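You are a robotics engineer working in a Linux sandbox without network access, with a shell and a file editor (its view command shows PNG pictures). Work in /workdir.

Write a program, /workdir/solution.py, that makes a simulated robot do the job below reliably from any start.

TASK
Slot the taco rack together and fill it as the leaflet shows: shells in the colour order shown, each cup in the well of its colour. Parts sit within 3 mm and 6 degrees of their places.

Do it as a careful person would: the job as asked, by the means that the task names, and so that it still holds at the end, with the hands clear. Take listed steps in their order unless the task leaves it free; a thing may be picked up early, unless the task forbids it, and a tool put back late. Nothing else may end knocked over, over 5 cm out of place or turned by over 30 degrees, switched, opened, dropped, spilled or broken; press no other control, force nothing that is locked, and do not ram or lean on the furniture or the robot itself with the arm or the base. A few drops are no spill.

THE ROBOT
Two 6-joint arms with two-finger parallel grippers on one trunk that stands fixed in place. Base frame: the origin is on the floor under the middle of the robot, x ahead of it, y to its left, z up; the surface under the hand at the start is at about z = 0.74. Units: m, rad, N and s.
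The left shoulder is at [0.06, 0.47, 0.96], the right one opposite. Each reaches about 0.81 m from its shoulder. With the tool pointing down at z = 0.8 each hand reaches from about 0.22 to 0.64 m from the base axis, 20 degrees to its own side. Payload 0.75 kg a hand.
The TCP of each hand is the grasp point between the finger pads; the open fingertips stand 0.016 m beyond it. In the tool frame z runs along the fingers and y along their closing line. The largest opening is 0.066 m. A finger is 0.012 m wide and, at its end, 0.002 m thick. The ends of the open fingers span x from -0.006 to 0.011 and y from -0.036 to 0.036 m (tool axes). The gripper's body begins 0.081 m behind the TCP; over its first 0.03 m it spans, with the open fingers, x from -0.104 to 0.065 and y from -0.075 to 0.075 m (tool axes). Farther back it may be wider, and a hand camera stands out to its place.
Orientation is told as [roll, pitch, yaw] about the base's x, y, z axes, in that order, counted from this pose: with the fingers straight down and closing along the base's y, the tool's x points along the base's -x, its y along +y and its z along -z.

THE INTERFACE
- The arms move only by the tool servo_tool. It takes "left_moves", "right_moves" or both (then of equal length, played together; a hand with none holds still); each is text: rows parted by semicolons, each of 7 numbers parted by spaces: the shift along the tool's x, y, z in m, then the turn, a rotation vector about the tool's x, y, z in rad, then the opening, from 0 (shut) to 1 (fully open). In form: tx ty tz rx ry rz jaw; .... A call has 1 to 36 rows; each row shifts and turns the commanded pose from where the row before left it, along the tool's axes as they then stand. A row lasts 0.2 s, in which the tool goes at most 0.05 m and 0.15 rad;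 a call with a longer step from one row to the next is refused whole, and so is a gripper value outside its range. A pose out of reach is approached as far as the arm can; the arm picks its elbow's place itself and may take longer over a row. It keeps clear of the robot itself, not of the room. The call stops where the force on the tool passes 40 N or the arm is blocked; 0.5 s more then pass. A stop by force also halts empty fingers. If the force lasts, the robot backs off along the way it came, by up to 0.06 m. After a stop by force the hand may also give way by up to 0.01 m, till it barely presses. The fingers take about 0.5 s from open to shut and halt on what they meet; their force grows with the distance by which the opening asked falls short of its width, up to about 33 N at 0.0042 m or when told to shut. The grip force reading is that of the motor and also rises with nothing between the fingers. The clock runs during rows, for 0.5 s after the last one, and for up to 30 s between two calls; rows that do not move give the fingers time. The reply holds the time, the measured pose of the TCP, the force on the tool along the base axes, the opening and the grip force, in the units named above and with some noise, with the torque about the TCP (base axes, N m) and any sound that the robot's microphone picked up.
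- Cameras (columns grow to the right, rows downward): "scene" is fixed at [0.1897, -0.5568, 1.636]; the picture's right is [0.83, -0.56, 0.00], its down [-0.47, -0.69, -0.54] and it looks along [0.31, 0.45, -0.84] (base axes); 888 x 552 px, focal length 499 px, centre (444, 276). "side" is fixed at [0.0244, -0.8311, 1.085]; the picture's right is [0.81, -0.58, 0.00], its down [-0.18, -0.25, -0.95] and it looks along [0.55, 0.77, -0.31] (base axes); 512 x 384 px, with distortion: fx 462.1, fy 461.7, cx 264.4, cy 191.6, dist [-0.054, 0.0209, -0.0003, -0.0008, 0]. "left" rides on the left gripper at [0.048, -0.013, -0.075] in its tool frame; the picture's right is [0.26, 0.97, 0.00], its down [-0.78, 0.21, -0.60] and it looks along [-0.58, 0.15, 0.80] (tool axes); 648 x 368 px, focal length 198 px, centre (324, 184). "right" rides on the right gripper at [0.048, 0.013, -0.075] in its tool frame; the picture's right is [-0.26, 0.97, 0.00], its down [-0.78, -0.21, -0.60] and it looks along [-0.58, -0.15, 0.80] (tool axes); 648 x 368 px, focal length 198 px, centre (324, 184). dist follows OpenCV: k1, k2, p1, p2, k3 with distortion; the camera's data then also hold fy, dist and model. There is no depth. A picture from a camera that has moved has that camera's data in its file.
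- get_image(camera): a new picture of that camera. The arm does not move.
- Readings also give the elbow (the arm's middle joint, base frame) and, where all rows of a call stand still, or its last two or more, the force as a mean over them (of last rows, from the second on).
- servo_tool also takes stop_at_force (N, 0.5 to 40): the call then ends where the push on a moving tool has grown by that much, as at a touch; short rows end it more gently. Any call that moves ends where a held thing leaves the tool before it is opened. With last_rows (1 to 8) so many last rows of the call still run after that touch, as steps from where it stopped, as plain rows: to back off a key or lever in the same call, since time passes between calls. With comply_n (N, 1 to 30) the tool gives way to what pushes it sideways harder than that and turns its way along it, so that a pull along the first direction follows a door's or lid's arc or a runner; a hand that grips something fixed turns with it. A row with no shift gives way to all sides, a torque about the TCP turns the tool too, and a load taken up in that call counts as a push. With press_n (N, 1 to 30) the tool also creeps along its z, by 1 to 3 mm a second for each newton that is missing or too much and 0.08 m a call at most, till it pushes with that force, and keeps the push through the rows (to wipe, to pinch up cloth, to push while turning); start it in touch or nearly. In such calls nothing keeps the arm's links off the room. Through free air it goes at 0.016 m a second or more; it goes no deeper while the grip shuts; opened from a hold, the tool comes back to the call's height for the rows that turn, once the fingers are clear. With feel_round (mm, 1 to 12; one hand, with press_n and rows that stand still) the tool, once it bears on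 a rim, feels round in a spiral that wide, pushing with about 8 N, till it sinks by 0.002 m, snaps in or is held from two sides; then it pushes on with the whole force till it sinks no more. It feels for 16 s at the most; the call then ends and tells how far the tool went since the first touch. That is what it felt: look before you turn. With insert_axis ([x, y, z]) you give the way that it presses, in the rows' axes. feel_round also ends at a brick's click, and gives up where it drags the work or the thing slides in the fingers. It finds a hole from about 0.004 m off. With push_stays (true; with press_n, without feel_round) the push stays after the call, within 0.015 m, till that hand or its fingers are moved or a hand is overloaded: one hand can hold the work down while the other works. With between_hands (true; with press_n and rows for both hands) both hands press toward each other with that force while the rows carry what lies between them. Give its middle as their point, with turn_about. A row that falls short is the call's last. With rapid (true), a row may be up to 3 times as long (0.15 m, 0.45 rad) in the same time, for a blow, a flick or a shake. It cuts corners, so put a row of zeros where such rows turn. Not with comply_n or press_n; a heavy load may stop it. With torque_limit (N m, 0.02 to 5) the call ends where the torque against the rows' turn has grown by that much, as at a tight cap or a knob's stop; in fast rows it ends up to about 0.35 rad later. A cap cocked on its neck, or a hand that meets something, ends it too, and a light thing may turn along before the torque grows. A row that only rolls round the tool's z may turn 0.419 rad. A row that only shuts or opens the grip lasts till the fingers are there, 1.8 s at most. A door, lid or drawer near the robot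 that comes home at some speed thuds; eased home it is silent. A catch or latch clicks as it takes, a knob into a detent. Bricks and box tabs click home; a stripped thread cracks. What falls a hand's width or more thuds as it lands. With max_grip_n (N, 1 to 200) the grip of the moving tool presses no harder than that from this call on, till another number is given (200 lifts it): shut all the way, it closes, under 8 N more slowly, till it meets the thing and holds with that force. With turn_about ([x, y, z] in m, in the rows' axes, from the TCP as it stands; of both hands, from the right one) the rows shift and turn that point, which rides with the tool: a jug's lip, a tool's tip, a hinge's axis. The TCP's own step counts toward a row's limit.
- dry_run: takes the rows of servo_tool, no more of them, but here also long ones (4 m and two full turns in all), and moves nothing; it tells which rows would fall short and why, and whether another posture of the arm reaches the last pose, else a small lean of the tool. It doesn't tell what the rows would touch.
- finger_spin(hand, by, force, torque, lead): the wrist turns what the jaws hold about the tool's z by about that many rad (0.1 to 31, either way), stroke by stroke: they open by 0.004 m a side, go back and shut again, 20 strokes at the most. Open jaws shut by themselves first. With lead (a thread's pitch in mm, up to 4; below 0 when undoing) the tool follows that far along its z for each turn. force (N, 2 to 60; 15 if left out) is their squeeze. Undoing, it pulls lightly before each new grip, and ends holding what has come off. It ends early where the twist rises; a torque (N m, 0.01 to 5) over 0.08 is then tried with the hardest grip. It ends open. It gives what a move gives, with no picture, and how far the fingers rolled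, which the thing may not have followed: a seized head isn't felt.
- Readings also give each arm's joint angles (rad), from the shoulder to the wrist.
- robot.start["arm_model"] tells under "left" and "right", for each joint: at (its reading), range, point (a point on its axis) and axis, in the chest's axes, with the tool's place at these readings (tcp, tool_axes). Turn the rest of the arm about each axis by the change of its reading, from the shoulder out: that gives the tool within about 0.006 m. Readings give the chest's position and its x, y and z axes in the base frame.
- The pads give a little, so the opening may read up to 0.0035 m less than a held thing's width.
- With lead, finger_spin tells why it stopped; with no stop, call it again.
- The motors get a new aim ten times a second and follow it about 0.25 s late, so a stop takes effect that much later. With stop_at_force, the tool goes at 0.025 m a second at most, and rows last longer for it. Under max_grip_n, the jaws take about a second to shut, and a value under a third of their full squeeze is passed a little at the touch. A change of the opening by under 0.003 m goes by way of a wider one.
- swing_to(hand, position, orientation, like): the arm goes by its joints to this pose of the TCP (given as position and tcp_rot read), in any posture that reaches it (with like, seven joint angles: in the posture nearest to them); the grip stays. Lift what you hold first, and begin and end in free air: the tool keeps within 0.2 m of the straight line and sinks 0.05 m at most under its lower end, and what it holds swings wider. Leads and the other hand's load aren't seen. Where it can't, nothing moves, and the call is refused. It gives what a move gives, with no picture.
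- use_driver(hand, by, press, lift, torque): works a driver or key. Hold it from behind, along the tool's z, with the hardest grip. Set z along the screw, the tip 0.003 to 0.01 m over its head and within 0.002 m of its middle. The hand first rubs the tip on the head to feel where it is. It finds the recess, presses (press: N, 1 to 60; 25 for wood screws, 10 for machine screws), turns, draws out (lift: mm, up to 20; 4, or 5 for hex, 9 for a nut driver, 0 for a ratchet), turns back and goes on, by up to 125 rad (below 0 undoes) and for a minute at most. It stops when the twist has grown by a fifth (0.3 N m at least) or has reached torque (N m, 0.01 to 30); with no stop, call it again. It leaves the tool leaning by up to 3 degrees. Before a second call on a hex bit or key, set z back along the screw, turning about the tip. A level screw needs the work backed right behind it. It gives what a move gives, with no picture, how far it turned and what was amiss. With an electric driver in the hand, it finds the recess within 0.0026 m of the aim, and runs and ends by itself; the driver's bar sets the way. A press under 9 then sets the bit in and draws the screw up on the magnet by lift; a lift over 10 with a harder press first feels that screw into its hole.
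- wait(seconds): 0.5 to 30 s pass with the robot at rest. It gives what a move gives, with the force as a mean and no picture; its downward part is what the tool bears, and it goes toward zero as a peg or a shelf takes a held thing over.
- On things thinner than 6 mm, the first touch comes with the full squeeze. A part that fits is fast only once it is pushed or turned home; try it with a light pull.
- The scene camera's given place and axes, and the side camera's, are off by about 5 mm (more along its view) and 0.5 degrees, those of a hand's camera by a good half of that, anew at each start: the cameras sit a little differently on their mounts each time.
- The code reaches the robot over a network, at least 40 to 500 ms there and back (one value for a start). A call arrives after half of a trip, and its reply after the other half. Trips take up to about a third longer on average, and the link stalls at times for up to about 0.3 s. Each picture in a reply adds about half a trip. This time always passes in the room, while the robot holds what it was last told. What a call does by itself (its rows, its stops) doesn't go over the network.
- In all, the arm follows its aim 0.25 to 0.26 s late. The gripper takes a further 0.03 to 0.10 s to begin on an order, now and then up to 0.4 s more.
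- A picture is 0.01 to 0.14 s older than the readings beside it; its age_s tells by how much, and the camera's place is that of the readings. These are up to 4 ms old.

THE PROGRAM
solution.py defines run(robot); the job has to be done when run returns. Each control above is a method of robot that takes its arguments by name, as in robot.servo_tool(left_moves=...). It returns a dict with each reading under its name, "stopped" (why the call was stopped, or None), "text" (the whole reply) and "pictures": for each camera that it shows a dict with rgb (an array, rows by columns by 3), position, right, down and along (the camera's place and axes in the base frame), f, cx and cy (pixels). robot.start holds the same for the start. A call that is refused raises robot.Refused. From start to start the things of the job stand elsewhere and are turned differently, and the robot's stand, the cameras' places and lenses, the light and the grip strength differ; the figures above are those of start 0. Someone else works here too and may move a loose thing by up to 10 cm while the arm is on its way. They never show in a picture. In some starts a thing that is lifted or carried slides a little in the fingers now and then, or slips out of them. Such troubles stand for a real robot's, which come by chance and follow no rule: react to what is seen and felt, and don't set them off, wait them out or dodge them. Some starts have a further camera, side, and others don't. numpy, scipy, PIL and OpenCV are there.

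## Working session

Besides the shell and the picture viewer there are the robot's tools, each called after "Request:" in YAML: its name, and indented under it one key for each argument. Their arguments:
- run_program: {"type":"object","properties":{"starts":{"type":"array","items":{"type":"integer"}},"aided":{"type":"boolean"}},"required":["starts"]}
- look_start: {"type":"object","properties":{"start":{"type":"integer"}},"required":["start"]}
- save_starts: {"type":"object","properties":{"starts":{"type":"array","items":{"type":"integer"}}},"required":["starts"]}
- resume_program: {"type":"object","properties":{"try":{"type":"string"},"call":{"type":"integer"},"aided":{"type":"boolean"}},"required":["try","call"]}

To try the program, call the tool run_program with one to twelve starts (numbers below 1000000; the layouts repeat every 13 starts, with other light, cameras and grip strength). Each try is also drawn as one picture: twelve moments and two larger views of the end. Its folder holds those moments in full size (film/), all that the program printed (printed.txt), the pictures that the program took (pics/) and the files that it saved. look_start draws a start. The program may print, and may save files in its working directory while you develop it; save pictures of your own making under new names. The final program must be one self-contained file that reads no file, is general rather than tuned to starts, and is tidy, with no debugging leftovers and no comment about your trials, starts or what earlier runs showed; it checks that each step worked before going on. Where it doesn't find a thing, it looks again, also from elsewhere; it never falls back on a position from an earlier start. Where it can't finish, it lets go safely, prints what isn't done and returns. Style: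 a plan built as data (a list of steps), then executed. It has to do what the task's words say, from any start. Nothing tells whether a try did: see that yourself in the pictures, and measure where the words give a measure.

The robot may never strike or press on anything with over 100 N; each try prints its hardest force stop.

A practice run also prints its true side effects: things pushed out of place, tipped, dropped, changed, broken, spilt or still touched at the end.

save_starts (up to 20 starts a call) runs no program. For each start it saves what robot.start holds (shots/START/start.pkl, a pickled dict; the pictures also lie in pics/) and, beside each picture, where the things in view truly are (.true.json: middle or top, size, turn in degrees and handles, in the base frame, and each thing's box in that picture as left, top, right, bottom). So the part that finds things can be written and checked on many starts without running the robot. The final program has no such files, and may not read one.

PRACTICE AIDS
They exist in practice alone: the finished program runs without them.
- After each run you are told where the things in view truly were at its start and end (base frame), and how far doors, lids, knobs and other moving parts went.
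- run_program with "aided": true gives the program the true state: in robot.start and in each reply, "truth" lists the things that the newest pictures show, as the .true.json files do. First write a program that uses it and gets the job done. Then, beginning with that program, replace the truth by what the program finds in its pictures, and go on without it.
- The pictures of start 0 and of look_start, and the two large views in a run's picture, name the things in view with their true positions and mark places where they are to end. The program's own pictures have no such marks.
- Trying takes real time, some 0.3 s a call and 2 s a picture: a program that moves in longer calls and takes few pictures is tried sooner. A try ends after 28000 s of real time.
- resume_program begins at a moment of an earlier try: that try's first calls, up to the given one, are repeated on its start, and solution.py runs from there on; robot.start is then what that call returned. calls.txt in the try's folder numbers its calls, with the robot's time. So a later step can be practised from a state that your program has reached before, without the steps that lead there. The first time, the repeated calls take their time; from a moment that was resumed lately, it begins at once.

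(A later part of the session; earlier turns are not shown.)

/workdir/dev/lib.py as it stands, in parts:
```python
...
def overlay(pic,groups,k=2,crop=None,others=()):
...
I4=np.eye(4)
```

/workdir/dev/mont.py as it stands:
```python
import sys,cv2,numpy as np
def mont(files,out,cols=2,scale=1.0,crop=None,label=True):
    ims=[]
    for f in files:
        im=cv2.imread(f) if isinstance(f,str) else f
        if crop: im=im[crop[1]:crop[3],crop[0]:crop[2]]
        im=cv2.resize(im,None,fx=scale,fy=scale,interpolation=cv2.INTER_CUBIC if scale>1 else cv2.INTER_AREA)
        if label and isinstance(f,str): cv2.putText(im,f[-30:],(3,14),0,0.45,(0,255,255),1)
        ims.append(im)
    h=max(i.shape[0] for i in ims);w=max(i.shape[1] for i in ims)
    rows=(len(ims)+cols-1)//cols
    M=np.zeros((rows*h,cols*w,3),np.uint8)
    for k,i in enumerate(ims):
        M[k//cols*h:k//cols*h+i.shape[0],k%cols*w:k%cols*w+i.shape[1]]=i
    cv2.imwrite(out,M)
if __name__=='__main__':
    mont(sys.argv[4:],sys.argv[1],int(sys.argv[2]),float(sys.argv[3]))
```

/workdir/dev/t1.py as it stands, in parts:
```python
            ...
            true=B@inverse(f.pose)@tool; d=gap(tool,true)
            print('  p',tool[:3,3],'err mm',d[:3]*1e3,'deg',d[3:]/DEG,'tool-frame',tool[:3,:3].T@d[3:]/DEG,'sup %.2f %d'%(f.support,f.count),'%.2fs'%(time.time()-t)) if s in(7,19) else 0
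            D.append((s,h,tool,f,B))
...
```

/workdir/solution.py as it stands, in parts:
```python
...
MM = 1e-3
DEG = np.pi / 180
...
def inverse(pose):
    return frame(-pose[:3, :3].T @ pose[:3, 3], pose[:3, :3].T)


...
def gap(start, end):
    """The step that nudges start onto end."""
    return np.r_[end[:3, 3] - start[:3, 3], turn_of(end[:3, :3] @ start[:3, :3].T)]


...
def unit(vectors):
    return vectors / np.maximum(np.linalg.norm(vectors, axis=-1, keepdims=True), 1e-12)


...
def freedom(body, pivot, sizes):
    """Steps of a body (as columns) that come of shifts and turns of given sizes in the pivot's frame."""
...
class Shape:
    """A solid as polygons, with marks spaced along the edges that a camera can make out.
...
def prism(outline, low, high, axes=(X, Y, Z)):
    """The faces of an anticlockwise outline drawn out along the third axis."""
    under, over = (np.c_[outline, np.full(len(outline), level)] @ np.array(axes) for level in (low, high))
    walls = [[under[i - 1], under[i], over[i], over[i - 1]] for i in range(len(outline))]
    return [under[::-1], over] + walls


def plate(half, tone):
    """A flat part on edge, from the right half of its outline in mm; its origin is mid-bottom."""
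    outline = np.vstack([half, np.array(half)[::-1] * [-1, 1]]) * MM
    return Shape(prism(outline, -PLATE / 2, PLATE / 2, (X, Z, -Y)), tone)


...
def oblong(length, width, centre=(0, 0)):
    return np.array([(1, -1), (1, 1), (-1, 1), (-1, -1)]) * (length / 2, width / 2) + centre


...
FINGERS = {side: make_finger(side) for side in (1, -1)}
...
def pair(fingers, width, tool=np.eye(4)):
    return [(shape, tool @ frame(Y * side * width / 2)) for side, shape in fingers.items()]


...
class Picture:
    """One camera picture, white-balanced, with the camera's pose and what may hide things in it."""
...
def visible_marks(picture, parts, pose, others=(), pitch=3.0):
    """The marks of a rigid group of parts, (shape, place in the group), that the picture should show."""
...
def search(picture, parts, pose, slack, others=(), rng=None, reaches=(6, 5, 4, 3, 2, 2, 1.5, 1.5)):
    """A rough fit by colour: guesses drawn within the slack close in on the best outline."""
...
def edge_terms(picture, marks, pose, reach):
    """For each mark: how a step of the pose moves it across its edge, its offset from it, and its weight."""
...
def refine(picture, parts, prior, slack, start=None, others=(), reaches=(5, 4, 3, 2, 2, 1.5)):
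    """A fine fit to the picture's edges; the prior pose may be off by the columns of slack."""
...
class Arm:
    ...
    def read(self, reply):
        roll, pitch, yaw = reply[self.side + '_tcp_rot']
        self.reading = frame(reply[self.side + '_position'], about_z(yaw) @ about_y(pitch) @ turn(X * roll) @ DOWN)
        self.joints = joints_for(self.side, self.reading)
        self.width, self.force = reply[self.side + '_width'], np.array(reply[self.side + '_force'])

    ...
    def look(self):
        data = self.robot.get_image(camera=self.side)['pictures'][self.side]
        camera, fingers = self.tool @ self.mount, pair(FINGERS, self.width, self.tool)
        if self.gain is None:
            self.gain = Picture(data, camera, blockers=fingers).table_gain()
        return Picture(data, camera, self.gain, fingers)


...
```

```bash
cd /workdir && cut -c1-230 runs/007_start7/notes.txt
```

```text
[8] mount 0.933 mm [-1.41 -0.27  0.77] deg [-0.16  0.19  0.24]
[9] view err mm [-0.57  0.57 -0.56] deg [ 0.32  0.05 -0.4 ] [ -3.44   5.23  -3.59  13.26   1.29 -11.42] [1.3  7.38 5.   5.03 5.15 4.31]
[10] view 1.000 316
[11] view err mm [ 1.77  0.6  -1.29] deg [ 0.49 -0.84  0.18] [-1.88  2.12 -2.59  6.66 -1.16 -4.82] [1.   5.96 4.55 2.03 4.03 7.31]
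[12] view 0.991 454
[13] view err mm [-0.85 -1.64  0.24] deg [ 0.16 -0.08 -0.36] [ 0.56  0.92  0.47  2.81 -3.01 -2.39] [2.11 5.42 5.94 3.78 4.88 8.41]
[14] view 0.996 260
[15] view err mm [ 0.89 -1.2  -2.03] deg [-0.18  0.15  0.11] [ 0.74 -3.73  2.19  9.41 -2.43 -8.99] [2.19 3.67 6.72 1.67 4.61 5.41]
[16] view 1.000 357
[17] view err mm [1.42 0.96 5.13] deg [-0.3  -0.24  0.19] [ -0.86   2.18   2.08  10.86  -4.35 -11.19] [2.92 6.36 6.77 2.33 3.74 6.41]
[18] view 0.988 251
[24] mount 0.865 mm [-3.03 -0.53  3.21] deg [ 0.16 -0.03  0.05]
[25] view err mm [-1.03 -1.36 -1.96] deg [-0.51  0.17 -0.27] [ 0.34  3.32 -2.47  4.63 -2.2  -1.57] [2.86 6.51 6.26 1.67 7.43 1.17]
[26] view 0.961 246
[27] view err mm [ 0.35 -0.02 -1.49] deg [-0.25  0.37 -0.04] [ 1.05 -0.41  1.39  4.24 -6.39 -2.58] [2.54 4.81 4.51 1.67 5.52 1.17]
[28] view 0.992 380
[29] view err mm [ 0.75  0.01 -4.46] deg [-0.49 -0.19 -0.  ] [ 0.77 -6.74  2.33  9.59 -6.47 -6.31] [2.41 3.67 4.93 1.67 5.55 1.17]
[30] view 0.961 346
[31] view err mm [-0.66  0.04  3.37] deg [0.42 0.18 0.15] [ 1.72 -1.73  1.56  2.99 -3.8   0.29] [1.97 5.94 4.58 4.67 4.34 4.17]
[32] view 0.946 210
[33] view err mm [-1.86 -0.4  -0.27] deg [ 0.    0.2  -0.13] [ 0.73  0.24 -2.25  1.69 -2.71 -0.89] [2.42 6.84 6.31 4.07 4.84 4.7 ]
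[34] view 0.974 339
[35] offsets [ 11.93  -8.61  11.01 -26.8   39.07  80.63] [ -3.6  -13.09  14.67  34.56  13.68  47.68] [0.89 0.77 1.23 0.45 0.76 0.58 0.62 0.91 2.55 0.9 ] mm [-7.29  1.9   0.  ] deg [0.   0.   0.48]
[39]   loc sup 0.787 70 mm [-7.2   3.57  0.13] deg [-0.14  0.    0.77]
[44] at grip mm [ 0.15 -0.4  -1.58] deg [ 0.26 -0.07  0.04]
[45]   loc sup 0.667 72 mm [ 0.54 -0.15  0.15] deg [ 0.26  0.07 -0.  ]
[49] at grip mm [ 0.28 -0.68  0.49] deg [-0.18 -0.   -0.08]
[50] shut 0.004 mm [ 0.28 -0.58  0.59] deg [-0.18 -0.   -0.08]
[53]   hand lifted 0.391 34 mm [2.12 3.02 7.69] deg [ 5.25  4.25 -1.06]
[55] face-on 0
[60]   hand  0.110 9 mm [-3.7  -2.01 -0.79] deg [-4.66 -2.4   1.54]
[60]   loc sup 0.996 244 mm [0.23 0.4  0.86] deg [ 0.04 -0.17  0.18]
[61]   settle mm [-1.22  1.66 15.71] deg [ 0.03  0.15 -0.1 ] dq [-3.14 -0.14 -0.78 -1.38 -1.47 -4.19] [ 0.9  -4.71  4.84 -1.11 -5.8   2.77] [ 2.97 10.66  6.12  3.36  2.05  4.96]
[62]   settle mm [ 0.09  1.45 15.87] deg [ 0.05 -0.07  0.08] dq [-2.33 -0.81  1.08 -0.46  1.18 -0.8 ] [-0.38 -4.71  5.43 -1.36 -5.15  2.33] [ 3.55 10.66  5.85  3.47  1.83  5.16]
[63]   settle mm [-0.02  1.45 15.35] deg [ 0.18 -0.11  0.2 ] dq [-1.53 -0.33 -1.82 -2.67  5.07  3.2 ] [-1.23 -4.89  4.43 -1.36 -2.37  4.09] [ 3.93 10.74  5.39  3.47  3.1   4.36]
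[64]   settle mm [-0.93  1.21 15.72] deg [-0.04  0.12 -0.62] dq [ -2.79  -0.64   0.2    0.41  -2.19 -13.76] [-2.76 -4.89  4.53 -1.14 -3.57 -2.51] [ 4.63 10.74  5.35  3.37  2.55  1.36]
[65]   settle mm [-1.01  1.31 15.7 ] deg [0.16 0.17 0.14] dq [-1.34 -0.19 -0.72 -4.09 -1.01  3.01] [-3.5  -4.89  4.53 -1.14 -4.12 -0.86] [ 4.97 10.74  5.35  3.37  2.81  1.17]
[66]   hand  0.506 40 mm [ 1.95 -0.74 -6.93] deg [-0.78 -2.82  0.93]
[66]   loc sup 0.874 250 mm [-0.06 -0.29 -0.02] deg [ 0.07  0.02 -0.1 ]
[67]   settle mm [-0.08 -3.33 16.07] deg [ 0.01  0.23 -0.37] dq [ 6.85  0.6  -1.04 -1.46 -3.41  1.04] [ 0.27 -4.56  3.96 -1.94 -6.   -0.29] [ 3.26 10.89  5.61  3.01  1.95  1.17]
[68]   settle mm [ 1.17  1.74 16.64] deg [ 0.04 -0.4   0.16] dq [-3.14  1.04  0.57  1.66  5.22 -1.  ] [-1.46 -4.56  4.27 -1.03 -3.13 -0.84] [ 2.47 10.89  5.47  2.59  1.83  1.17]
[69]   settle mm [-1.33  0.04 15.67] deg [ 0.    0.29 -0.08] dq [-0.02 -0.26 -0.85 -1.71 -3.65 -0.73] [-1.47 -4.71  4.27 -1.97 -5.13 -1.24] [ 2.48 10.82  5.47  2.17  1.83  1.35]
[70]   settle mm [ 1.27  0.14 15.98] deg [ 0.02 -0.23 -0.19] dq [ 0.21 -0.99  1.95  0.89  3.05 -3.4 ] [-1.47 -4.71  5.34 -1.48 -3.46 -3.11] [ 2.48 10.82  4.98  1.94  1.83  2.2 ]
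[71]   settle mm [-0.03  0.27 15.52] deg [0.09 0.02 0.38] dq [ 0.23 -1.02  0.18 -1.61  0.89  7.65] [-1.47 -5.27  5.45 -2.37 -2.97  1.1 ] [ 2.48 11.08  5.02  1.67  2.06  1.17]
[72] down 12.000 mm [-0.44 -0.89 11.38] deg [-0.22  0.1  -0.18] [ 0.1 -0.8  0.1]
[73] down 9.000 mm [-0.13 -0.03  9.64] deg [0.03 0.01 0.06] [ 2.1 -1.8 -0.1]
[74] down 6.000 mm [0.81 0.02 9.3 ] deg [-0.07 -0.29  0.07] [ 1.9 -3.3  3.5]
[75] down 3.000 mm [1.49 0.52 9.06] deg [ 0.22 -0.39 -0.15] [-2.2  3.5  3.2]
[76] down 0.000 mm [1.82 0.77 8.56] deg [ 0.23 -0.38  0.07] [-2.5  7.1  6.7]
[77] down -3.000 mm [1.48 1.49 4.77] deg [ 0.25 -0.36  0.6 ] [-0.8  1.   9.9]
[78] down -6.000 mm [1.51 1.69 4.67] deg [ 0.25 -0.36  0.6 ] [-3.1  7.6 10.8]
[79]   hand pressed 0.797 63 mm [ 1.11 -0.86 -3.29] deg [-1.36 -2.35  0.2 ]
[80] wiggle 0 1 mm [2.03 1.61 4.87] deg [ 0.07 -0.49  0.6 ] [-0.2  1.   5.2]
[81] wiggle 0 -1 mm [1.89 1.52 4.66] deg [ 0.19 -0.48  0.49] [ 1.3 -1.6  9.3]
[82] wiggle 1.500 0 mm [1.78 1.7  4.51] deg [ 0.06 -0.26  0.59] [-1.6  1.7  8.4]
[83] wiggle -1.500 0 mm [1.71 1.42 4.43] deg [ 0.14 -0.66  0.5 ] [-0.5 -0.5  3.4]
[84] wiggle 0 2 mm [1.31 1.44 4.34] deg [-0.07 -0.16  0.47] [-2.1  3.   6.5]
[85] wiggle 0 -2 mm [1.78 1.47 2.88] deg [ 0.25 -0.35  0.72] [ 1.4 -3.   4.4]
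[86] wiggle 0 0 mm [2.37 1.43 1.67] deg [ 0.26 -0.47  0.61] [-0.5  1.6  2.4]
[87]   hand end 0.800 64 mm [-0.4  -0.55 -2.54] deg [-0.77  0.31  0.24]
[92]   loc sup 0.928 402 mm [ 0.03 -0.62 -0.23] deg [-0.    0.04 -0.03]
[92]   loc sup 0.861 68 mm [-0.37 -0.31  0.88] deg [-0.83  0.93 -0.26]
[92] [('taco board', [0.43, 0.017, 0.749], 6.0, 0), ('cross foot', [0.433, 0.231, 0.767], -77.0, 0), ('notched rail', [0.417, 0.299, 0.768], 13.0, 0), ('cross foot', [0.282, 0.001, 0.772], -174.0, 0), ('notched rail', [0.425, 0.26
[97]   loc sup 0.675 54 mm [ 0.4   4.02 -0.17] deg [0.03 0.05 0.69]
[99] at grip mm [ 0.22 -0.36  0.08] deg [-0.03  0.27 -0.17]
[100]   loc sup 0.579 62 mm [1.18 0.21 0.23] deg [-0.61 -0.03  0.55]
[102] at grip mm [-0.47  0.13 -0.17] deg [-0.1  -0.05  0.19]
[103] shut 0.004 mm [-0.45 -0.27 -0.19] deg [-0.19  0.05 -0.07]
[106]   hand lifted 0.786 77 mm [-8.96  0.34  0.68] deg [0.51 0.69 0.12]
[109]   hand  0.786 77 mm [-0.39  0.1  -0.45] deg [ 0.09 -1.68 -0.05]
[109]   loc sup 0.934 352 mm [-0.5  -1.29  0.89] deg [-0.01  0.07  0.14]
[110]   settle mm [-1.28  0.78 16.16] deg [0.04 0.17 0.1 ] dq [-1.41  1.47 -1.18 -4.37 -0.68  3.12] [ 0.99 -6.5   4.39  6.95 -6.71 -1.18] [ 2.94 10.29  6.15  7.22  2.95  5.  ]
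[111]   settle mm [ 0.04  0.11 16.22] deg [0.14 0.13 0.17] dq [ 1.64  1.36 -0.99 -5.81  2.97  6.71] [ 1.89 -5.75  3.85  3.75 -6.71  2.51] [ 2.53 10.62  6.4   8.67  2.95  6.68]
[112]   settle mm [ 0.69  1.   15.98] deg [ 0.02 -0.14 -0.04] dq [-1.   -3.79  6.59  1.89 -1.99 -1.89] [ 1.34 -7.84  7.47  4.79 -7.81  1.47] [2.28 9.68 4.76 8.2  2.45 6.21]
[113]   settle mm [-0.4   0.91 15.3 ] deg [ 0.04  0.21 -0.25] dq [-1.07 -4.85  8.61 -5.41 -6.87  0.46] [  0.75 -10.5   12.21   1.82 -11.59   1.73] [ 2.55 10.89  6.91  6.84  4.17  6.09]
[114]   settle mm [-1.   -1.1  12.02] deg [-0.3   0.26  0.28] dq [ 0.66 -4.56 -3.76 -0.4   3.92  4.59] [  1.11 -13.01  10.14   1.6   -9.43   1.73] [ 2.38 12.03  5.97  6.94  3.19  6.09]
[115]   hand  0.816 80 mm [-0.13 -0.05 -0.  ] deg [-0.08  0.06  0.04]
[115]   loc sup 1.000 322 mm [ 0.1   0.36 -0.21] deg [ 0.03 -0.02  0.02]
[116]   settle mm [ 1.11 -0.08 15.75] deg [-0.09  0.01 -0.02] dq [ 1.19 -4.26  7.69 -1.66 -3.64  4.18] [  1.77 -15.36  14.37   0.69 -11.44   4.03] [ 2.68 13.09  4.04  7.36  2.28  7.14]
[117]   settle mm [-1.69  0.08 12.48] deg [-0.11  0.23  0.1 ] dq [-1.45 -3.98 -3.39 -0.23  3.15 -1.35] [  0.97 -17.55  12.51   0.56  -9.7    3.29] [ 2.32 14.09  3.2   7.42  1.83  6.8 ]
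[118]   settle mm [-0.43 -0.21 13.9 ] deg [-0.23 -0.02  0.  ] dq [-1.38 -4.16  0.48  4.86 -0.58 -3.7 ] [  0.21 -19.84  12.77   0.56 -10.02   1.25] [ 2.67 15.13  3.08  7.42  1.83  7.73]
[119] down 12.000 mm [ 1.13 -0.49 13.82] deg [ 0.15 -0.09  0.04] [ 2. -2. -1.]
[120] down 9.000 mm [ 0.07 -0.21 11.29] deg [-0.18 -0.12  0.22] [ 2.9 -1.9 -0.7]
[121] down 6.000 mm [0.31 0.24 7.77] deg [ 0.16 -0.23  0.11] [-0.3  0.6 -0.3]
[122] down 3.000 mm [0.52 0.31 5.27] deg [ 0.26 -0.35  0.13] [ 3.9 -3.  -0.8]
[123] down 0.000 mm [0.8  0.52 5.08] deg [ 0.3  -0.29 -0.01] [ 1.1 -1.4  0.4]
[124] down -3.000 mm [1.62 0.58 2.68] deg [ 0.22 -0.4   0.22] [ 0.3 -0.5  1.9]
[125] down -6.000 mm [2.37 1.53 2.38] deg [ 0.33 -0.7   0.17] [0.7 0.8 3.3]
[126]   hand pressed 0.838 83 mm [-0.84 -0.49 -0.65] deg [-0.85  1.05 -0.12]
[127] wiggle 0 1 mm [1.81 1.45 3.39] deg [ 0.31 -0.41 -0.07] [ 1.7 -2.8  1.2]
[128] wiggle 0 -1 mm [1.94 0.37 2.49] deg [ 0.33 -0.7   0.12] [ 1.4 -1.8  2. ]
[129] wiggle 1.500 0 mm [2.26 1.34 3.05] deg [ 0.4  -0.27  0.05] [-4.6  4.1  0. ]
[130] wiggle -1.500 0 mm [1.83 0.86 2.48] deg [ 0.43 -0.76  0.13] [ 4.4 -3.9  2.5]
[131] wiggle 0 2 mm [1.88 1.37 2.7 ] deg [ 0.11 -0.23  0.14] [-4.1  1.8  0.7]
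[132] wiggle 0 -2 mm [1.21 0.46 2.45] deg [ 0.65 -0.57 -0.05] [ 2.5 -2.9 -0.8]
[133] wiggle 0 0 mm [1.99 0.44 3.49] deg [ 0.32 -0.53 -0.01] [ 2.4 -0.5  0.3]
[134]   hand end 0.780 78 mm [1.15 0.66 1.49] deg [ 1.07 -2.02 -0.19]
[139]   loc sup 0.930 343 mm [ 0.39 -1.08 -0.3 ] deg [ 0.05  0.02 -0.09]
[139]   loc sup 0.836 61 mm [0.25 0.02 1.56] deg [-0.33  0.73  0.29]
[139] [('taco board', [0.431, 0.016, 0.749], 6.0, 0), ('cross foot', [0.507, 0.025, 0.772], -174.0, 0), ('notched rail', [0.417, 0.3, 0.768], 13.0, 0), ('cross foot', [0.283, 0.0, 0.772], -174.0, 0), ('notched rail', [0.425, 0.265
[144]   loc sup 0.794 85 mm [-7.23  4.32 -0.24] deg [0.51 0.03 0.81]
[145] at grip mm [-0.66 -0.25 -0.55] deg [-0.14  0.3   0.07]
[146]   loc sup 0.779 116 mm [-1.45 -0.27  0.22] deg [-0.28 -0.15  0.  ]
[147] at grip mm [-0.25 -0.08 -0.39] deg [-0.2  -0.07  0.01]
[148] shut 0.004 mm [-0.85 -0.06 -0.18] deg [-0.08  0.24  0.09]
[151]   hand lifted 0.475 48 mm [-0.26  1.51  1.75] deg [ 3.23 -0.32 -0.09]
[153] face-on 2
[155] face-on 2
[157] face-on 2
[162]   hand  0.475 47 mm [ 2.01 -0.15  0.45] deg [-0.38 -1.13 -0.47]
[162]   loc sup 1.000 125 mm [ 0.53  1.47 -0.63] deg [-0.08 -0.04 -0.12]
[163]   settle mm [-0.46 -0.03 34.23] deg [ 0.28  0.06 -0.27] dq [ 0.96 -6.59  3.42 -0.07 -0.56 -4.18] [-0.76 -9.81  8.6   5.28 -6.92 -3.15] [ 1.9   8.76  9.81 10.46  3.99  1.65]
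[164]   settle mm [ 0.13  2.35 32.06] deg [ 0.6   0.09 -0.15] dq [-0.85 -6.74 -3.57 -2.2   0.83 -2.74] [ -1.22 -13.52   6.64   5.28  -6.92  -4.65] [ 1.69 10.44  8.92 10.46  3.99  2.33]
[165]   settle mm [ 1.18 -1.72 37.27] deg [-0.19 -0.05  0.07] dq [-0.77 -5.56 11.33  0.79 -2.28 -0.58] [ -1.65 -16.57  12.87   5.71  -8.17  -4.97] [ 1.88 11.83  6.09 10.26  3.43  2.48]
[166]   settle mm [ 0.28  1.02 35.22] deg [ 0.28  0.   -0.16] dq [-0.46 -2.64 -0.96 -1.37 -0.17 -3.  ] [ -1.9  -18.02  12.34   4.96  -8.27  -4.97] [ 2.   12.49  5.85  9.92  3.47  2.48]
[167]   settle mm [ 0.71 -1.45 36.97] deg [-0.35 -0.02  0.3 ] dq [-0.51 -2.84  5.05  0.81  2.2   5.49] [ -1.9  -19.59  15.11   5.41  -8.27  -1.95] [ 2.   13.2   4.58  9.72  3.47  1.17]
[168]   hand  0.586 58 mm [ 1.82 -0.13  0.28] deg [-0.24 -2.37 -0.45]
[168]   loc sup 0.992 125 mm [ 0.53 -0.09 -0.02] deg [-0.01 -0.03 -0.  ]
[169]   settle mm [-0.33 -1.03 40.53] deg [-0.23  0.02 -0.11] dq [ 0.58  4.84  2.85  2.61 -3.44 -3.02] [ -1.58 -16.93  16.68   6.84 -10.16  -3.61] [ 2.14 14.41  3.87  9.06  2.61  1.17]
[170]   settle mm [-0.04  0.01 38.05] deg [-0.09 -0.21 -0.06] dq [ 1.34  4.22 -5.32 -3.57  3.56  2.31] [ -1.58 -14.61  13.75   4.88  -8.2   -2.34] [ 2.14 15.47  2.67  8.17  1.83  1.17]
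[171] down 33.000 mm [-0.59  0.23 33.19] deg [ 0.04  0.03 -0.11] [-1.7  4.  -1.3]
[172] down 30.000 mm [ 1.12  0.47 29.41] deg [ 0.31 -0.35 -0.21] [0.4 0.7 0. ]
[173] down 27.000 mm [-1.55  0.34 26.35] deg [ 0.24  0.27 -0.09] [-0.8  2.7 -0.3]
[174] down 24.000 mm [ 0.76  0.82 24.13] deg [ 0.3  -0.3  -0.36] [-0.2 -0.8 -0.4]
[175] down 21.000 mm [ 0.19 -0.58 19.94] deg [-0.01  0.06 -0.15] [ 2.3 -2.9 -0.3]
[176] down 18.000 mm [ 0.32  1.17 15.2 ] deg [ 0.57 -0.29 -0.48] [ 2.7 -2.9 -0.4]
[177] down 15.000 mm [-0.16  0.06 14.87] deg [ 0.06 -0.01  0.  ] [ 0.3  1.5 -1.6]
[178] down 12.000 mm [ 1.43 -0.   13.46] deg [ 0.03 -0.25 -0.12] [ 1.1 -1.2  0.8]
[179] down 9.000 mm [ 0.91  0.67 12.07] deg [ 0.07 -0.13 -0.21] [-2.1  3.8  0.3]
[180] down 6.000 mm [0.21 0.12 7.1 ] deg [ 0.05 -0.02 -0.37] [ 1.3 -1.2  0.2]
[181] down 3.000 mm [0.73 0.39 3.61] deg [ 0.18 -0.24 -0.56] [-1.7  3.1 -1.2]
[182] down 0.000 mm [ 1.35 -0.87  3.69] deg [-0.09 -0.27 -0.58] [-0.8  0.2  0.4]
[183] down -3.000 mm [ 0.94 -0.59  1.92] deg [ 0.17 -0.13 -0.56] [-1.8  4.1  2.2]
[184] down -6.000 mm [ 1.37 -0.99  1.61] deg [ 0.23 -0.71 -0.84] [-1.7  2.8  6.2]
[185]   hand pressed 0.474 46 mm [ 0.51  0.14 -0.24] deg [ 0.51 -1.92 -0.27]
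[186]   hand end 0.474 46 mm [ 0.43  0.2  -0.31] deg [ 0.62 -1.79 -0.3 ]
[191]   loc sup 0.975 235 mm [ 0.16 -0.35 -0.1 ] deg [-0.04 -0.05 -0.03]
[191]   loc sup 0.777 122 mm [ 0.99 -1.15 -0.13] deg [-1.73  0.56  0.18]
[191] [('taco board', [0.431, 0.016, 0.749], 6.0, 0), ('cross foot', [0.508, 0.024, 0.772], -174.0, 0), ('notched rail', [0.417, 0.3, 0.768], 13.0, 0), ('cross foot', [0.283, 0.0, 0.772], -174.0, 0), ('notched rail', [0.399, -0.01
[196]   loc sup 0.798 91 mm [-7.94  4.69 -0.32] deg [0.52 0.04 0.83]
[201] at grip mm [-1.04  0.29 -0.62] deg [ 0.33  0.18 -0.14]
[202]   loc sup 0.804 123 mm [-0.74 -0.05  0.06] deg [-0.18 -0.08  0.07]
[206] at grip mm [0.5  0.09 0.57] deg [-0.14 -0.32  0.53]
[207] shut 0.004 mm [-0.49 -0.2   0.26] deg [ 0.05  0.1  -0.04]
[210]   hand lifted 0.490 48 mm [0.99 1.41 0.96] deg [ 2.66 -1.42 -0.46]
[213]   hand  0.515 51 mm [ 0.87 -0.03  0.81] deg [-0.04 -1.13 -0.02]
[213]   loc sup 0.991 110 mm [-0.41  0.32  0.37] deg [-0.03  0.04  0.07]
[214]   settle mm [ 1.49  3.31 36.19] deg [0.46 0.19 0.23] dq [-4.92 -0.22 -1.62  1.16 -6.19 -3.4 ] [ 1.54 -4.22  2.68  2.05 -6.64  2.47] [3.03 9.17 7.66 5.92 5.3  6.78]
[215]   settle mm [ 0.88 -1.73 37.89] deg [-0.36 -0.27 -0.11] dq [ 0.59  0.72  0.65 -3.06  6.15  1.88] [ 1.87 -4.22  3.04  0.37 -3.26  3.51] [2.89 9.17 7.5  5.15 3.76 6.31]
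[216]   settle mm [-0.8  -0.46 36.84] deg [-0.02  0.07 -0.1 ] dq [ 1.3  -0.11 -0.11  1.57  0.35 -1.16] [ 1.87 -4.28  3.04  1.23 -3.07  2.87] [2.89 9.15 7.5  4.76 3.84 6.02]
[217]   settle mm [ 0.77  0.46 36.74] deg [-0.03  0.07 -0.05] dq [-2.31  0.11 -0.89  1.93  1.68 -3.68] [ 0.6  -4.28  3.04  2.29 -3.07  0.84] [2.31 9.15 7.5  5.25 3.84 6.95]
[218]   settle mm [ 0.74  0.35 36.24] deg [-0.03 -0.24  0.17] dq [ 0.37 -0.45 -3.02 -6.11  3.9   7.69] [ 0.8  -4.28  1.39 -1.07 -0.92  5.07] [2.22 9.15 8.25 3.72 4.82 5.02]
[219]   hand  0.505 50 mm [ 0.4  -0.05  0.68] deg [ 0.1  -0.64 -0.11]
[219]   loc sup 1.000 108 mm [-0.18  0.12 -0.13] deg [ 0.02 -0.01  0.06]
[220]   settle mm [-1.79 -0.1  37.68] deg [ 0.05  0.34 -0.37] dq [  0.76   2.53  -0.8    7.96  -2.55 -10.4 ] [ 1.22 -2.88  0.94  3.31 -2.33 -0.64] [2.41 9.78 8.45 1.73 4.18 2.42]
[221]   settle mm [ 0.52 -0.43 36.96] deg [-0.09 -0.17  0.21] dq [ 0.79 -0.82  0.65 -3.7   1.26  6.7 ] [ 1.66 -3.33  1.3   1.28 -1.63  3.04] [2.6  9.57 8.29 1.67 3.87 1.17]
[222]   settle mm [ 0.35 -0.   36.98] deg [ 0.11 -0.08 -0.02] dq [ 0.45 -1.31  2.12 -2.   -2.17  0.49] [ 1.9  -4.05  1.3   0.18 -2.82  3.31] [2.72 9.9  8.29 2.17 3.32 1.29]
[223] down 33.000 mm [-0.72 -0.07 33.3 ] deg [-0.02  0.07 -0.15] [ 1.9 -2.1  0.5]
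[224] down 30.000 mm [-0.23  1.2  30.13] deg [ 0.1   0.02 -0.1 ] [-0.1 -1.6 -0.5]
[225] down 27.000 mm [-0.14  0.71 27.35] deg [ 0.1   0.01 -0.04] [ 1.1 -1.7 -0.4]
[226] down 24.000 mm [-0.51  0.4  24.66] deg [ 0.   -0.02 -0.06] [-1.1  2.1  0.9]
[227] down 21.000 mm [ 0.05 -0.42 21.49] deg [ 0.09  0.05 -0.25] [ 0.4 -0.6  0.1]
[228] down 18.000 mm [ 0.2  -0.26 18.31] deg [ 0.08  0.17 -0.42] [ 0.2 -0.5  1.4]
[229] down 15.000 mm [-0.03 -0.24 14.55] deg [ 0.27 -0.01 -0.41] [-0.8  1.8  0. ]
[230] down 12.000 mm [ 0.2   0.53 12.06] deg [ 0.22 -0.02 -0.36] [ 0.7  0.6 -0.1]
[231] down 9.000 mm [ 0.09  0.46 10.06] deg [ 0.1   0.02 -0.56] [ 0.6 -0.1 -0.2]
[232] down 6.000 mm [ 0.69 -0.68  7.77] deg [ 0.11 -0.1  -0.55] [1.1 0.8 0.2]
[233] down 3.000 mm [0.15 0.16 4.9 ] deg [ 0.06 -0.01 -0.39] [0.8 0.8 0.6]
[234] down 0.000 mm [ 0.17 -0.46  2.8 ] deg [ 0.01 -0.08 -0.57] [-2.   2.6  1.8]
[235] down -3.000 mm [ 0.64 -0.71  1.02] deg [ 0.13 -0.19 -0.65] [-1.1  2.2  6. ]
[236] down -6.000 mm [ 1.46 -1.35  1.29] deg [-0.09 -0.26 -0.83] [-2.3  5.5  7.2]
[237]   hand pressed 0.495 48 mm [-0.12  0.21 -0.46] deg [ 0.45 -0.91 -0.1 ]
[238]   hand end 0.495 49 mm [-0.27  0.23 -0.74] deg [ 0.45 -0.64 -0.11]
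[243]   loc sup 0.975 196 mm [ 0.48 -0.23  0.08] deg [-0.01 -0.01 -0.16]
[243]   loc sup 0.776 121 mm [ 1.02 -2.11 -0.05] deg [-2.66  0.67  0.26]
[243] [('taco board', [0.431, 0.016, 0.749], 6.0, 0), ('cross foot', [0.508, 0.024, 0.772], -174.0, 0), ('notched rail', [0.393, 0.041, 0.78], 6.0, 3), ('cross foot', [0.283, 0.0, 0.772], -174.0, 0), ('notched rail', [0.398, -0.01
[245] wall 812 cpu 10
```

View /workdir/runs/007_start7/film.png

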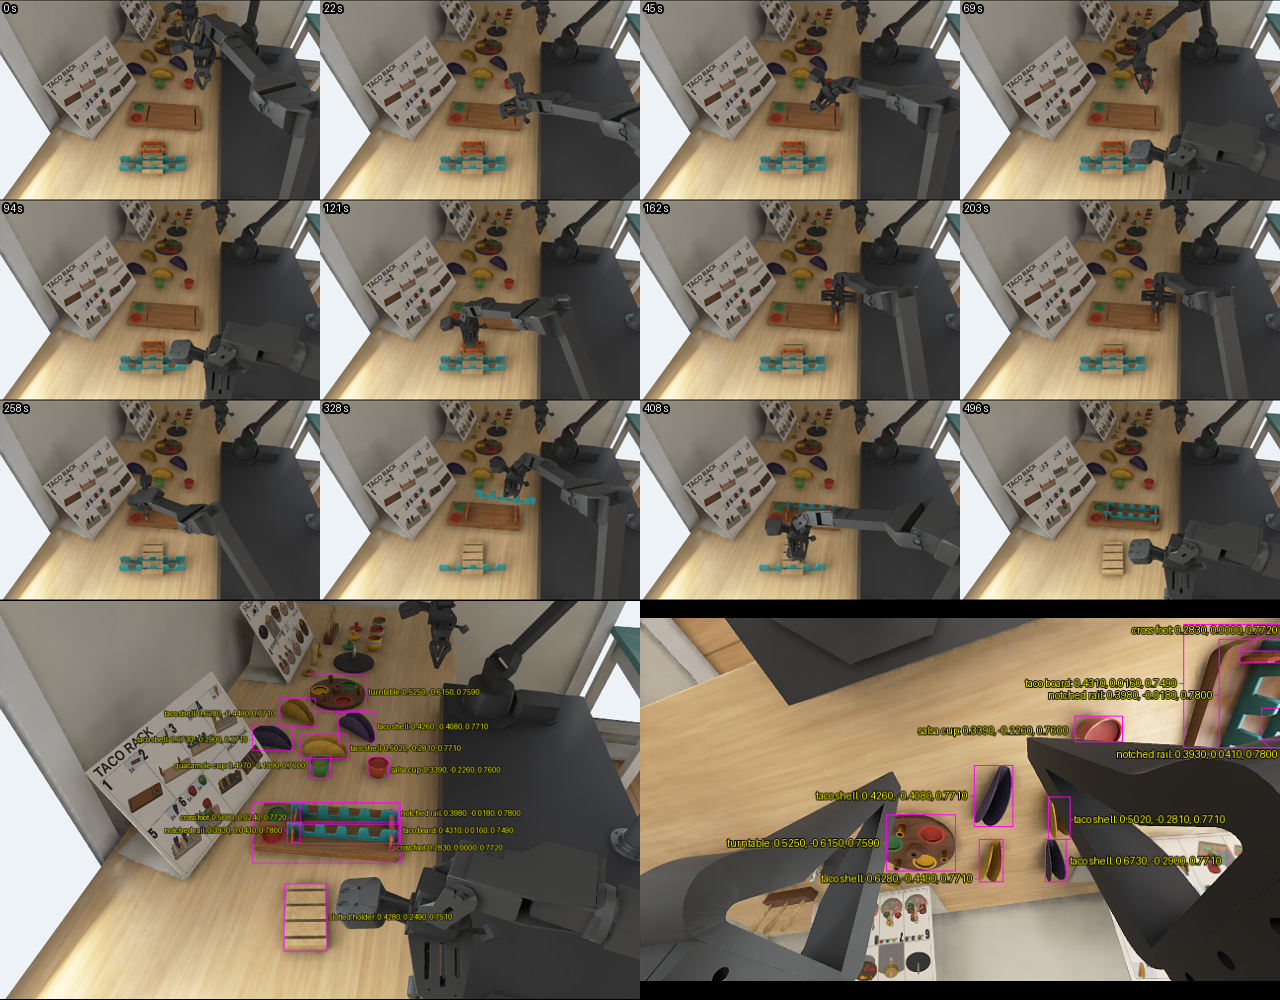

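```bash
cd /workdir && ls runs/007_start7/pics | tr '\n' ' ' | sed 's/[0-9]*_[a-z]*.json//g'; python3 - <<'E'
import cv2,sys,pickle
sys.path.insert(0,'dev')
from mont import mont
import numpy as np
L=pickle.load(open('runs/007_start7/log.pkl','rb'))
def c(i,x,y,w=300,h=200):
    P=list(L[i][2]['pictures'].values())[0]
    im=P['rgb'][y:y+h,x:x+w,::-1]; return ((im/255.)**0.7*255).astype(np.uint8)
mont([c(56,170,40),c(154,170,40),c(156,170,40),c(158,170,40),c(53,190,0),c(151,190,0)],'dev/v/a.png',2,3)
E
```

```text
 000_left.png  000_right.png  000_scene.png  000_side.png  004_scene.png  008_left.png  010_left.png  013_left.png  016_left.png  019_left.png  022_left.png  025_left.png  031_right.png  033_right.png  036_right.png  038_right.png  042_right.png  045_right.png  048_right.png  055_left.png  062_left.png  072_left.png  077_right.png  083_left.png  090_left.png  105_left.png  114_left.png  120_left.png  126_left.png  129_left.png  136_left.png  140_left.png  146_left.png  159_left.png  168_left.png  173_left.png  179_left.png  181_left.png  186_left.png  190_right.png  192_right.png  194_right.png  199_left.png  205_left.png  224_left.png  225_left.png  230_left.png  236_left.png  242_left.png  251_left.png  254_left.png  260_left.png  280_left.png  281_left.png  286_left.png 
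```

View /workdir/dev/v/a.png

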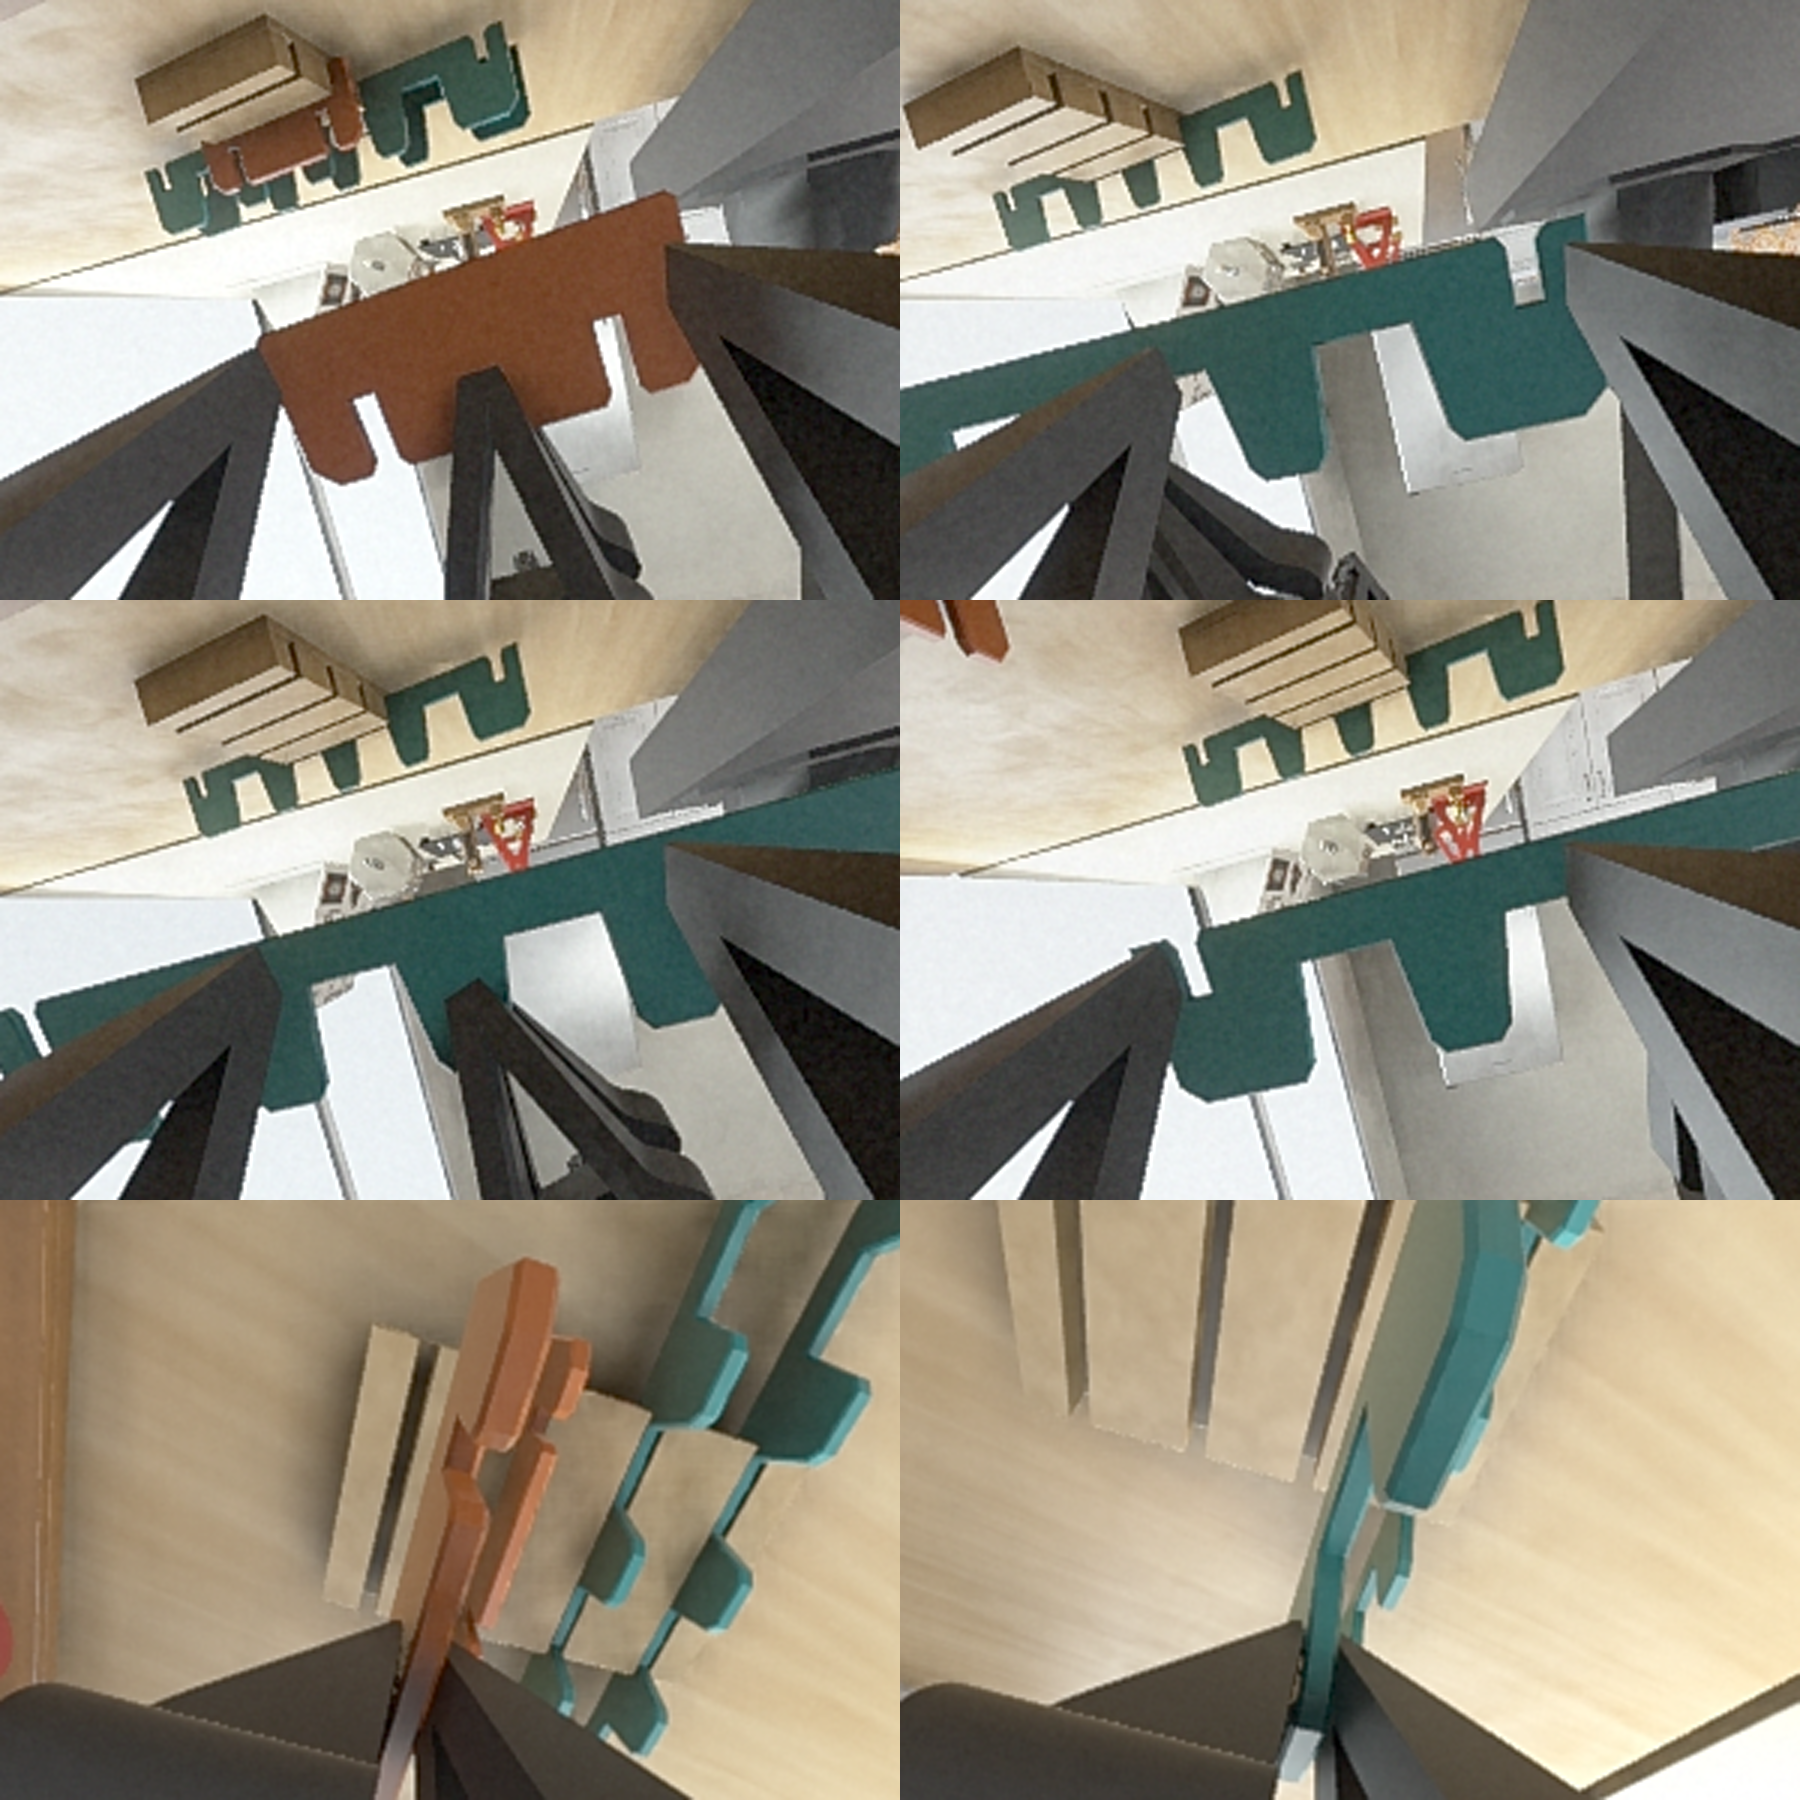

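```bash
cd /workdir && cat > dev/replay.py <<'E'
import pickle,sys,os
class Fake:
    class Refused(Exception): pass
    def __init__(s,log): s.log=log; s.i=0; s.start=log[0][2]
    def __getattr__(s,name):
        def call(**k):
            s.i+=1
            if s.i>=len(s.log): raise SystemExit('log ended')
            if s.log[s.i][0]!=name: raise SystemExit(f'diverged at {s.i}: {name} vs {s.log[s.i][0]}')
            return s.log[s.i][2]
        return call
def load(run,src=None):
    G={'__name__':'sol'}; f=src or f'/workdir/runs/{run}/solution.py'
    exec(compile(open(f).read(),f,'exec'),G)
    return G,Fake(pickle.load(open(f'/workdir/runs/{run}/log.pkl','rb')))
E
cat > dev/t8.py <<'E'
import sys; sys.path.insert(0,'dev')
from replay import *
out={}
for run in('007_start7','007_start20'):
    G,rb=load(run); V=[]; look=G['Arm'].look; ref=G['refine']; cur={}
    def lk(self):
        p=look(self); cur[self.side]=self; V.append(dict(i=rb.i,side=self.side,data=rb.log[rb.i][2]['pictures'][self.side],truth=rb.log[rb.i][2].get('truth'),cam=p.pose,gain=self.gain,tool=self.tool,width=self.width,ltool=cur['left'].tool,lwidth=cur['left'].width,fits=[])); return p
    def rf(pic,parts,prior,*a,**k):
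        f=ref(pic,parts,prior,*a,**k); n=[n for n in('BOARD','FOOT','RAIL') if G[n] is parts[0][0]]
        if n: V[-1]['fits'].append((n[0],prior,f.pose,f.support))
        return f
    G['Arm'].look=lk; G['refine']=rf
    G['main'](G['Spy'](rb)); out[run]=V
pickle.dump(out,open('dev/v7.pkl','wb'))
E
python3 dev/t8.py
cat >> dev/lib.py <<'E'
def vpic(v): return Picture(v['data'],v['cam'],v['gain'],pair(FINGERS,v['width'],v['tool']))
from scipy.spatial import cKDTree
def shapefit(make,x0,views,psig,iters=(4,3,2,2,1.5,1.5),sig=2.0):
    """views: list of [pic,prior,slack,others,pose]"""
    x=np.array(x0,float); n=len(x)
    for reach in iters:
        sh=make(x); pert=[make(x+0.1*e) for e in np.eye(n)]; H=np.eye(n)/sig**2; g=(np.array(x0)-x)/sig**2; sup=[]
        for v in views:
            pic,prior,sl,others,pose=v
            f=refine(pic,[(sh,I4)],prior,sl,pose,others,(reach,reach)); v[4]=pose=f.pose; sup.append(f.support)
            m=visible_marks(pic,[(sh,I4)],pose,others,1.5)
            if len(m.point)<8: continue
            A,o,w=edge_terms(pic,m,pose,reach); w=w/(1+(o/max(.6,reach/2.5))**2)**2
            J=[]
            for p in pert:
                k=cKDTree(np.c_[p.point,p.out*.002]).query(np.c_[m.point,m.out*.002])[1]; d=p.point[k]-m.point; t=unit(p.along[k]); d-=t*(d*t).sum(1,keepdims=True)
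                J.append(((d@pose[:3,:3].T)*A[:,:3]).sum(1)/0.1)
            J=np.array(J).T; B=A@sl; K=np.linalg.inv((B.T*w)@B+np.eye(sl.shape[1])); C=(J.T*w)@B
            u=np.linalg.lstsq(sl,gap(pose,prior),rcond=None)[0]
            H+=(J.T*w)@J-C@K@C.T; g+=J.T@(w*o)-C@K@(B.T@(w*o)+u)
        x=x+np.linalg.solve(H,g); print(reach,x.round(2),'sup %.2f'%np.mean(sup))
    print('sd',np.sqrt(np.diag(np.linalg.inv(H))))
    return x
E
cat > dev/t9.py <<'E'
exec(open('/workdir/dev/lib.py').read())
D=pickle.load(open('dev/v7.pkl','rb'))
def foot(x):
    c0,c1,a,b,d,m,mz=x
    return plate([(50-c0,0),(50,c0),(50,42-c1),(50-c1,42),(a+m,42),(a,42-mz),(a,d),(b,d),(b,42-mz),(b-m,42)],'orange')
def rail(x):
    a,b,d,m,mz,c1,fl,w0,w1,cm,cz=x
    o=[(a-m,0),(a,mz),(a,d),(b,d),(b,mz),(b+m,0),(127,0),(127,44-c1),(127-c1,44)]
    for c in(75,25): o+=[(c+w1+cm,44),(c+w1,44-cz),(c+w0,fl),(c-w0,fl),(c-w1,44-cz),(c-w1-cm,44)]
    return plate(o,'teal')
ims=[]
for name,mk,x0 in(('FOOT',foot,[2,4,33.5,27.5,22,2,3]),('RAIL',rail,[110,116,16,2,3,4,14,12,16,2.5,3])):
    views=[]
    for run,V in D.items():
        pr=None
        for v in V:
            for n,prior,pose,s in v['fits']:
                if n in('FOOT','RAIL'): last=(n,inverse(v['tool'])@prior)
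                if n==name and v['width']>0.02:
                    others=[]
                    views.append([vpic(v),pose,freedom(pose,pose,[2*MM,1*MM,.5*MM,1*DEG,.3*DEG,1*DEG]),[(Shape(prism(oblong(.08,.03),-.006,.016)),pose)] if v['width']<0.05 else [(Shape(prism(oblong(.3,.1),-.01,.007 if n=='FOOT' else 0)),pose)],pose])
            if v['side']=='right' and v['i']>40 and last[0]==name:
                p=v['ltool']@last[1]; sl=freedom(p,p,[3*MM,1.5*MM,3*MM,2*DEG,3*DEG,1*DEG]); pic=vpic(v); ot=pair(FINGERS,v['lwidth'],v['ltool'])
                views.insert(0,[pic,p,sl,ot,search(pic,[(mk(x0),I4)],p,sl,ot)])
    x=shapefit(mk,x0,views,0)
    for v in views[:3]: ims.append(overlay(v[0],[([(mk(x),I4)],v[4],(0,255,0))],3,(170,40,470,240),v[3]))
mont(ims,'dev/v/a.png',2,1)
E
python3 dev/t9.py
```

```text
4 [ 1.68  4.64 33.6  27.28 21.86  1.82  3.08] sup 0.68
3 [ 1.67  5.01 33.68 27.13 21.83  1.66  3.32] sup 0.72
2 [ 1.7   5.21 33.75 27.06 21.87  1.58  3.28] sup 0.76
2 [ 1.69  5.32 33.79 27.03 21.86  1.55  3.29] sup 0.76
1.5 [ 1.73  5.4  33.8  27.01 21.89  1.54  3.19] sup 0.77
1.5 [ 1.72  5.46 33.81 27.   21.89  1.52  3.15] sup 0.77
sd [0.43 0.28 0.12 0.11 0.21 0.16 0.67]
4 [110.08 116.7   15.84   2.04   2.96   5.46  13.68  11.77  15.75   2.65   3.56] sup 0.70
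3 [110.1  116.98  15.81   2.08   3.01   5.88  13.68  11.74  15.61   2.75   3.81] sup 0.74
2 [110.12 117.1   15.83   2.1    3.02   5.94  13.71  11.75  15.57   2.77   3.87] sup 0.80
2 [110.13 117.2   15.84   2.09   3.04   6.    13.72  11.75  15.56   2.79   3.89] sup 0.80
1.5 [110.14 117.27  15.88   2.08   3.03   5.99  13.73  11.75  15.58   2.81   3.81] sup 0.84
1.5 [110.15 117.35  15.9    2.07   3.03   5.98  13.73  11.75  15.59   2.88   3.72] sup 0.84
sd [0.11 0.12 0.14 0.36 0.5  0.3  0.06 0.07 0.11 0.17 0.31]
```

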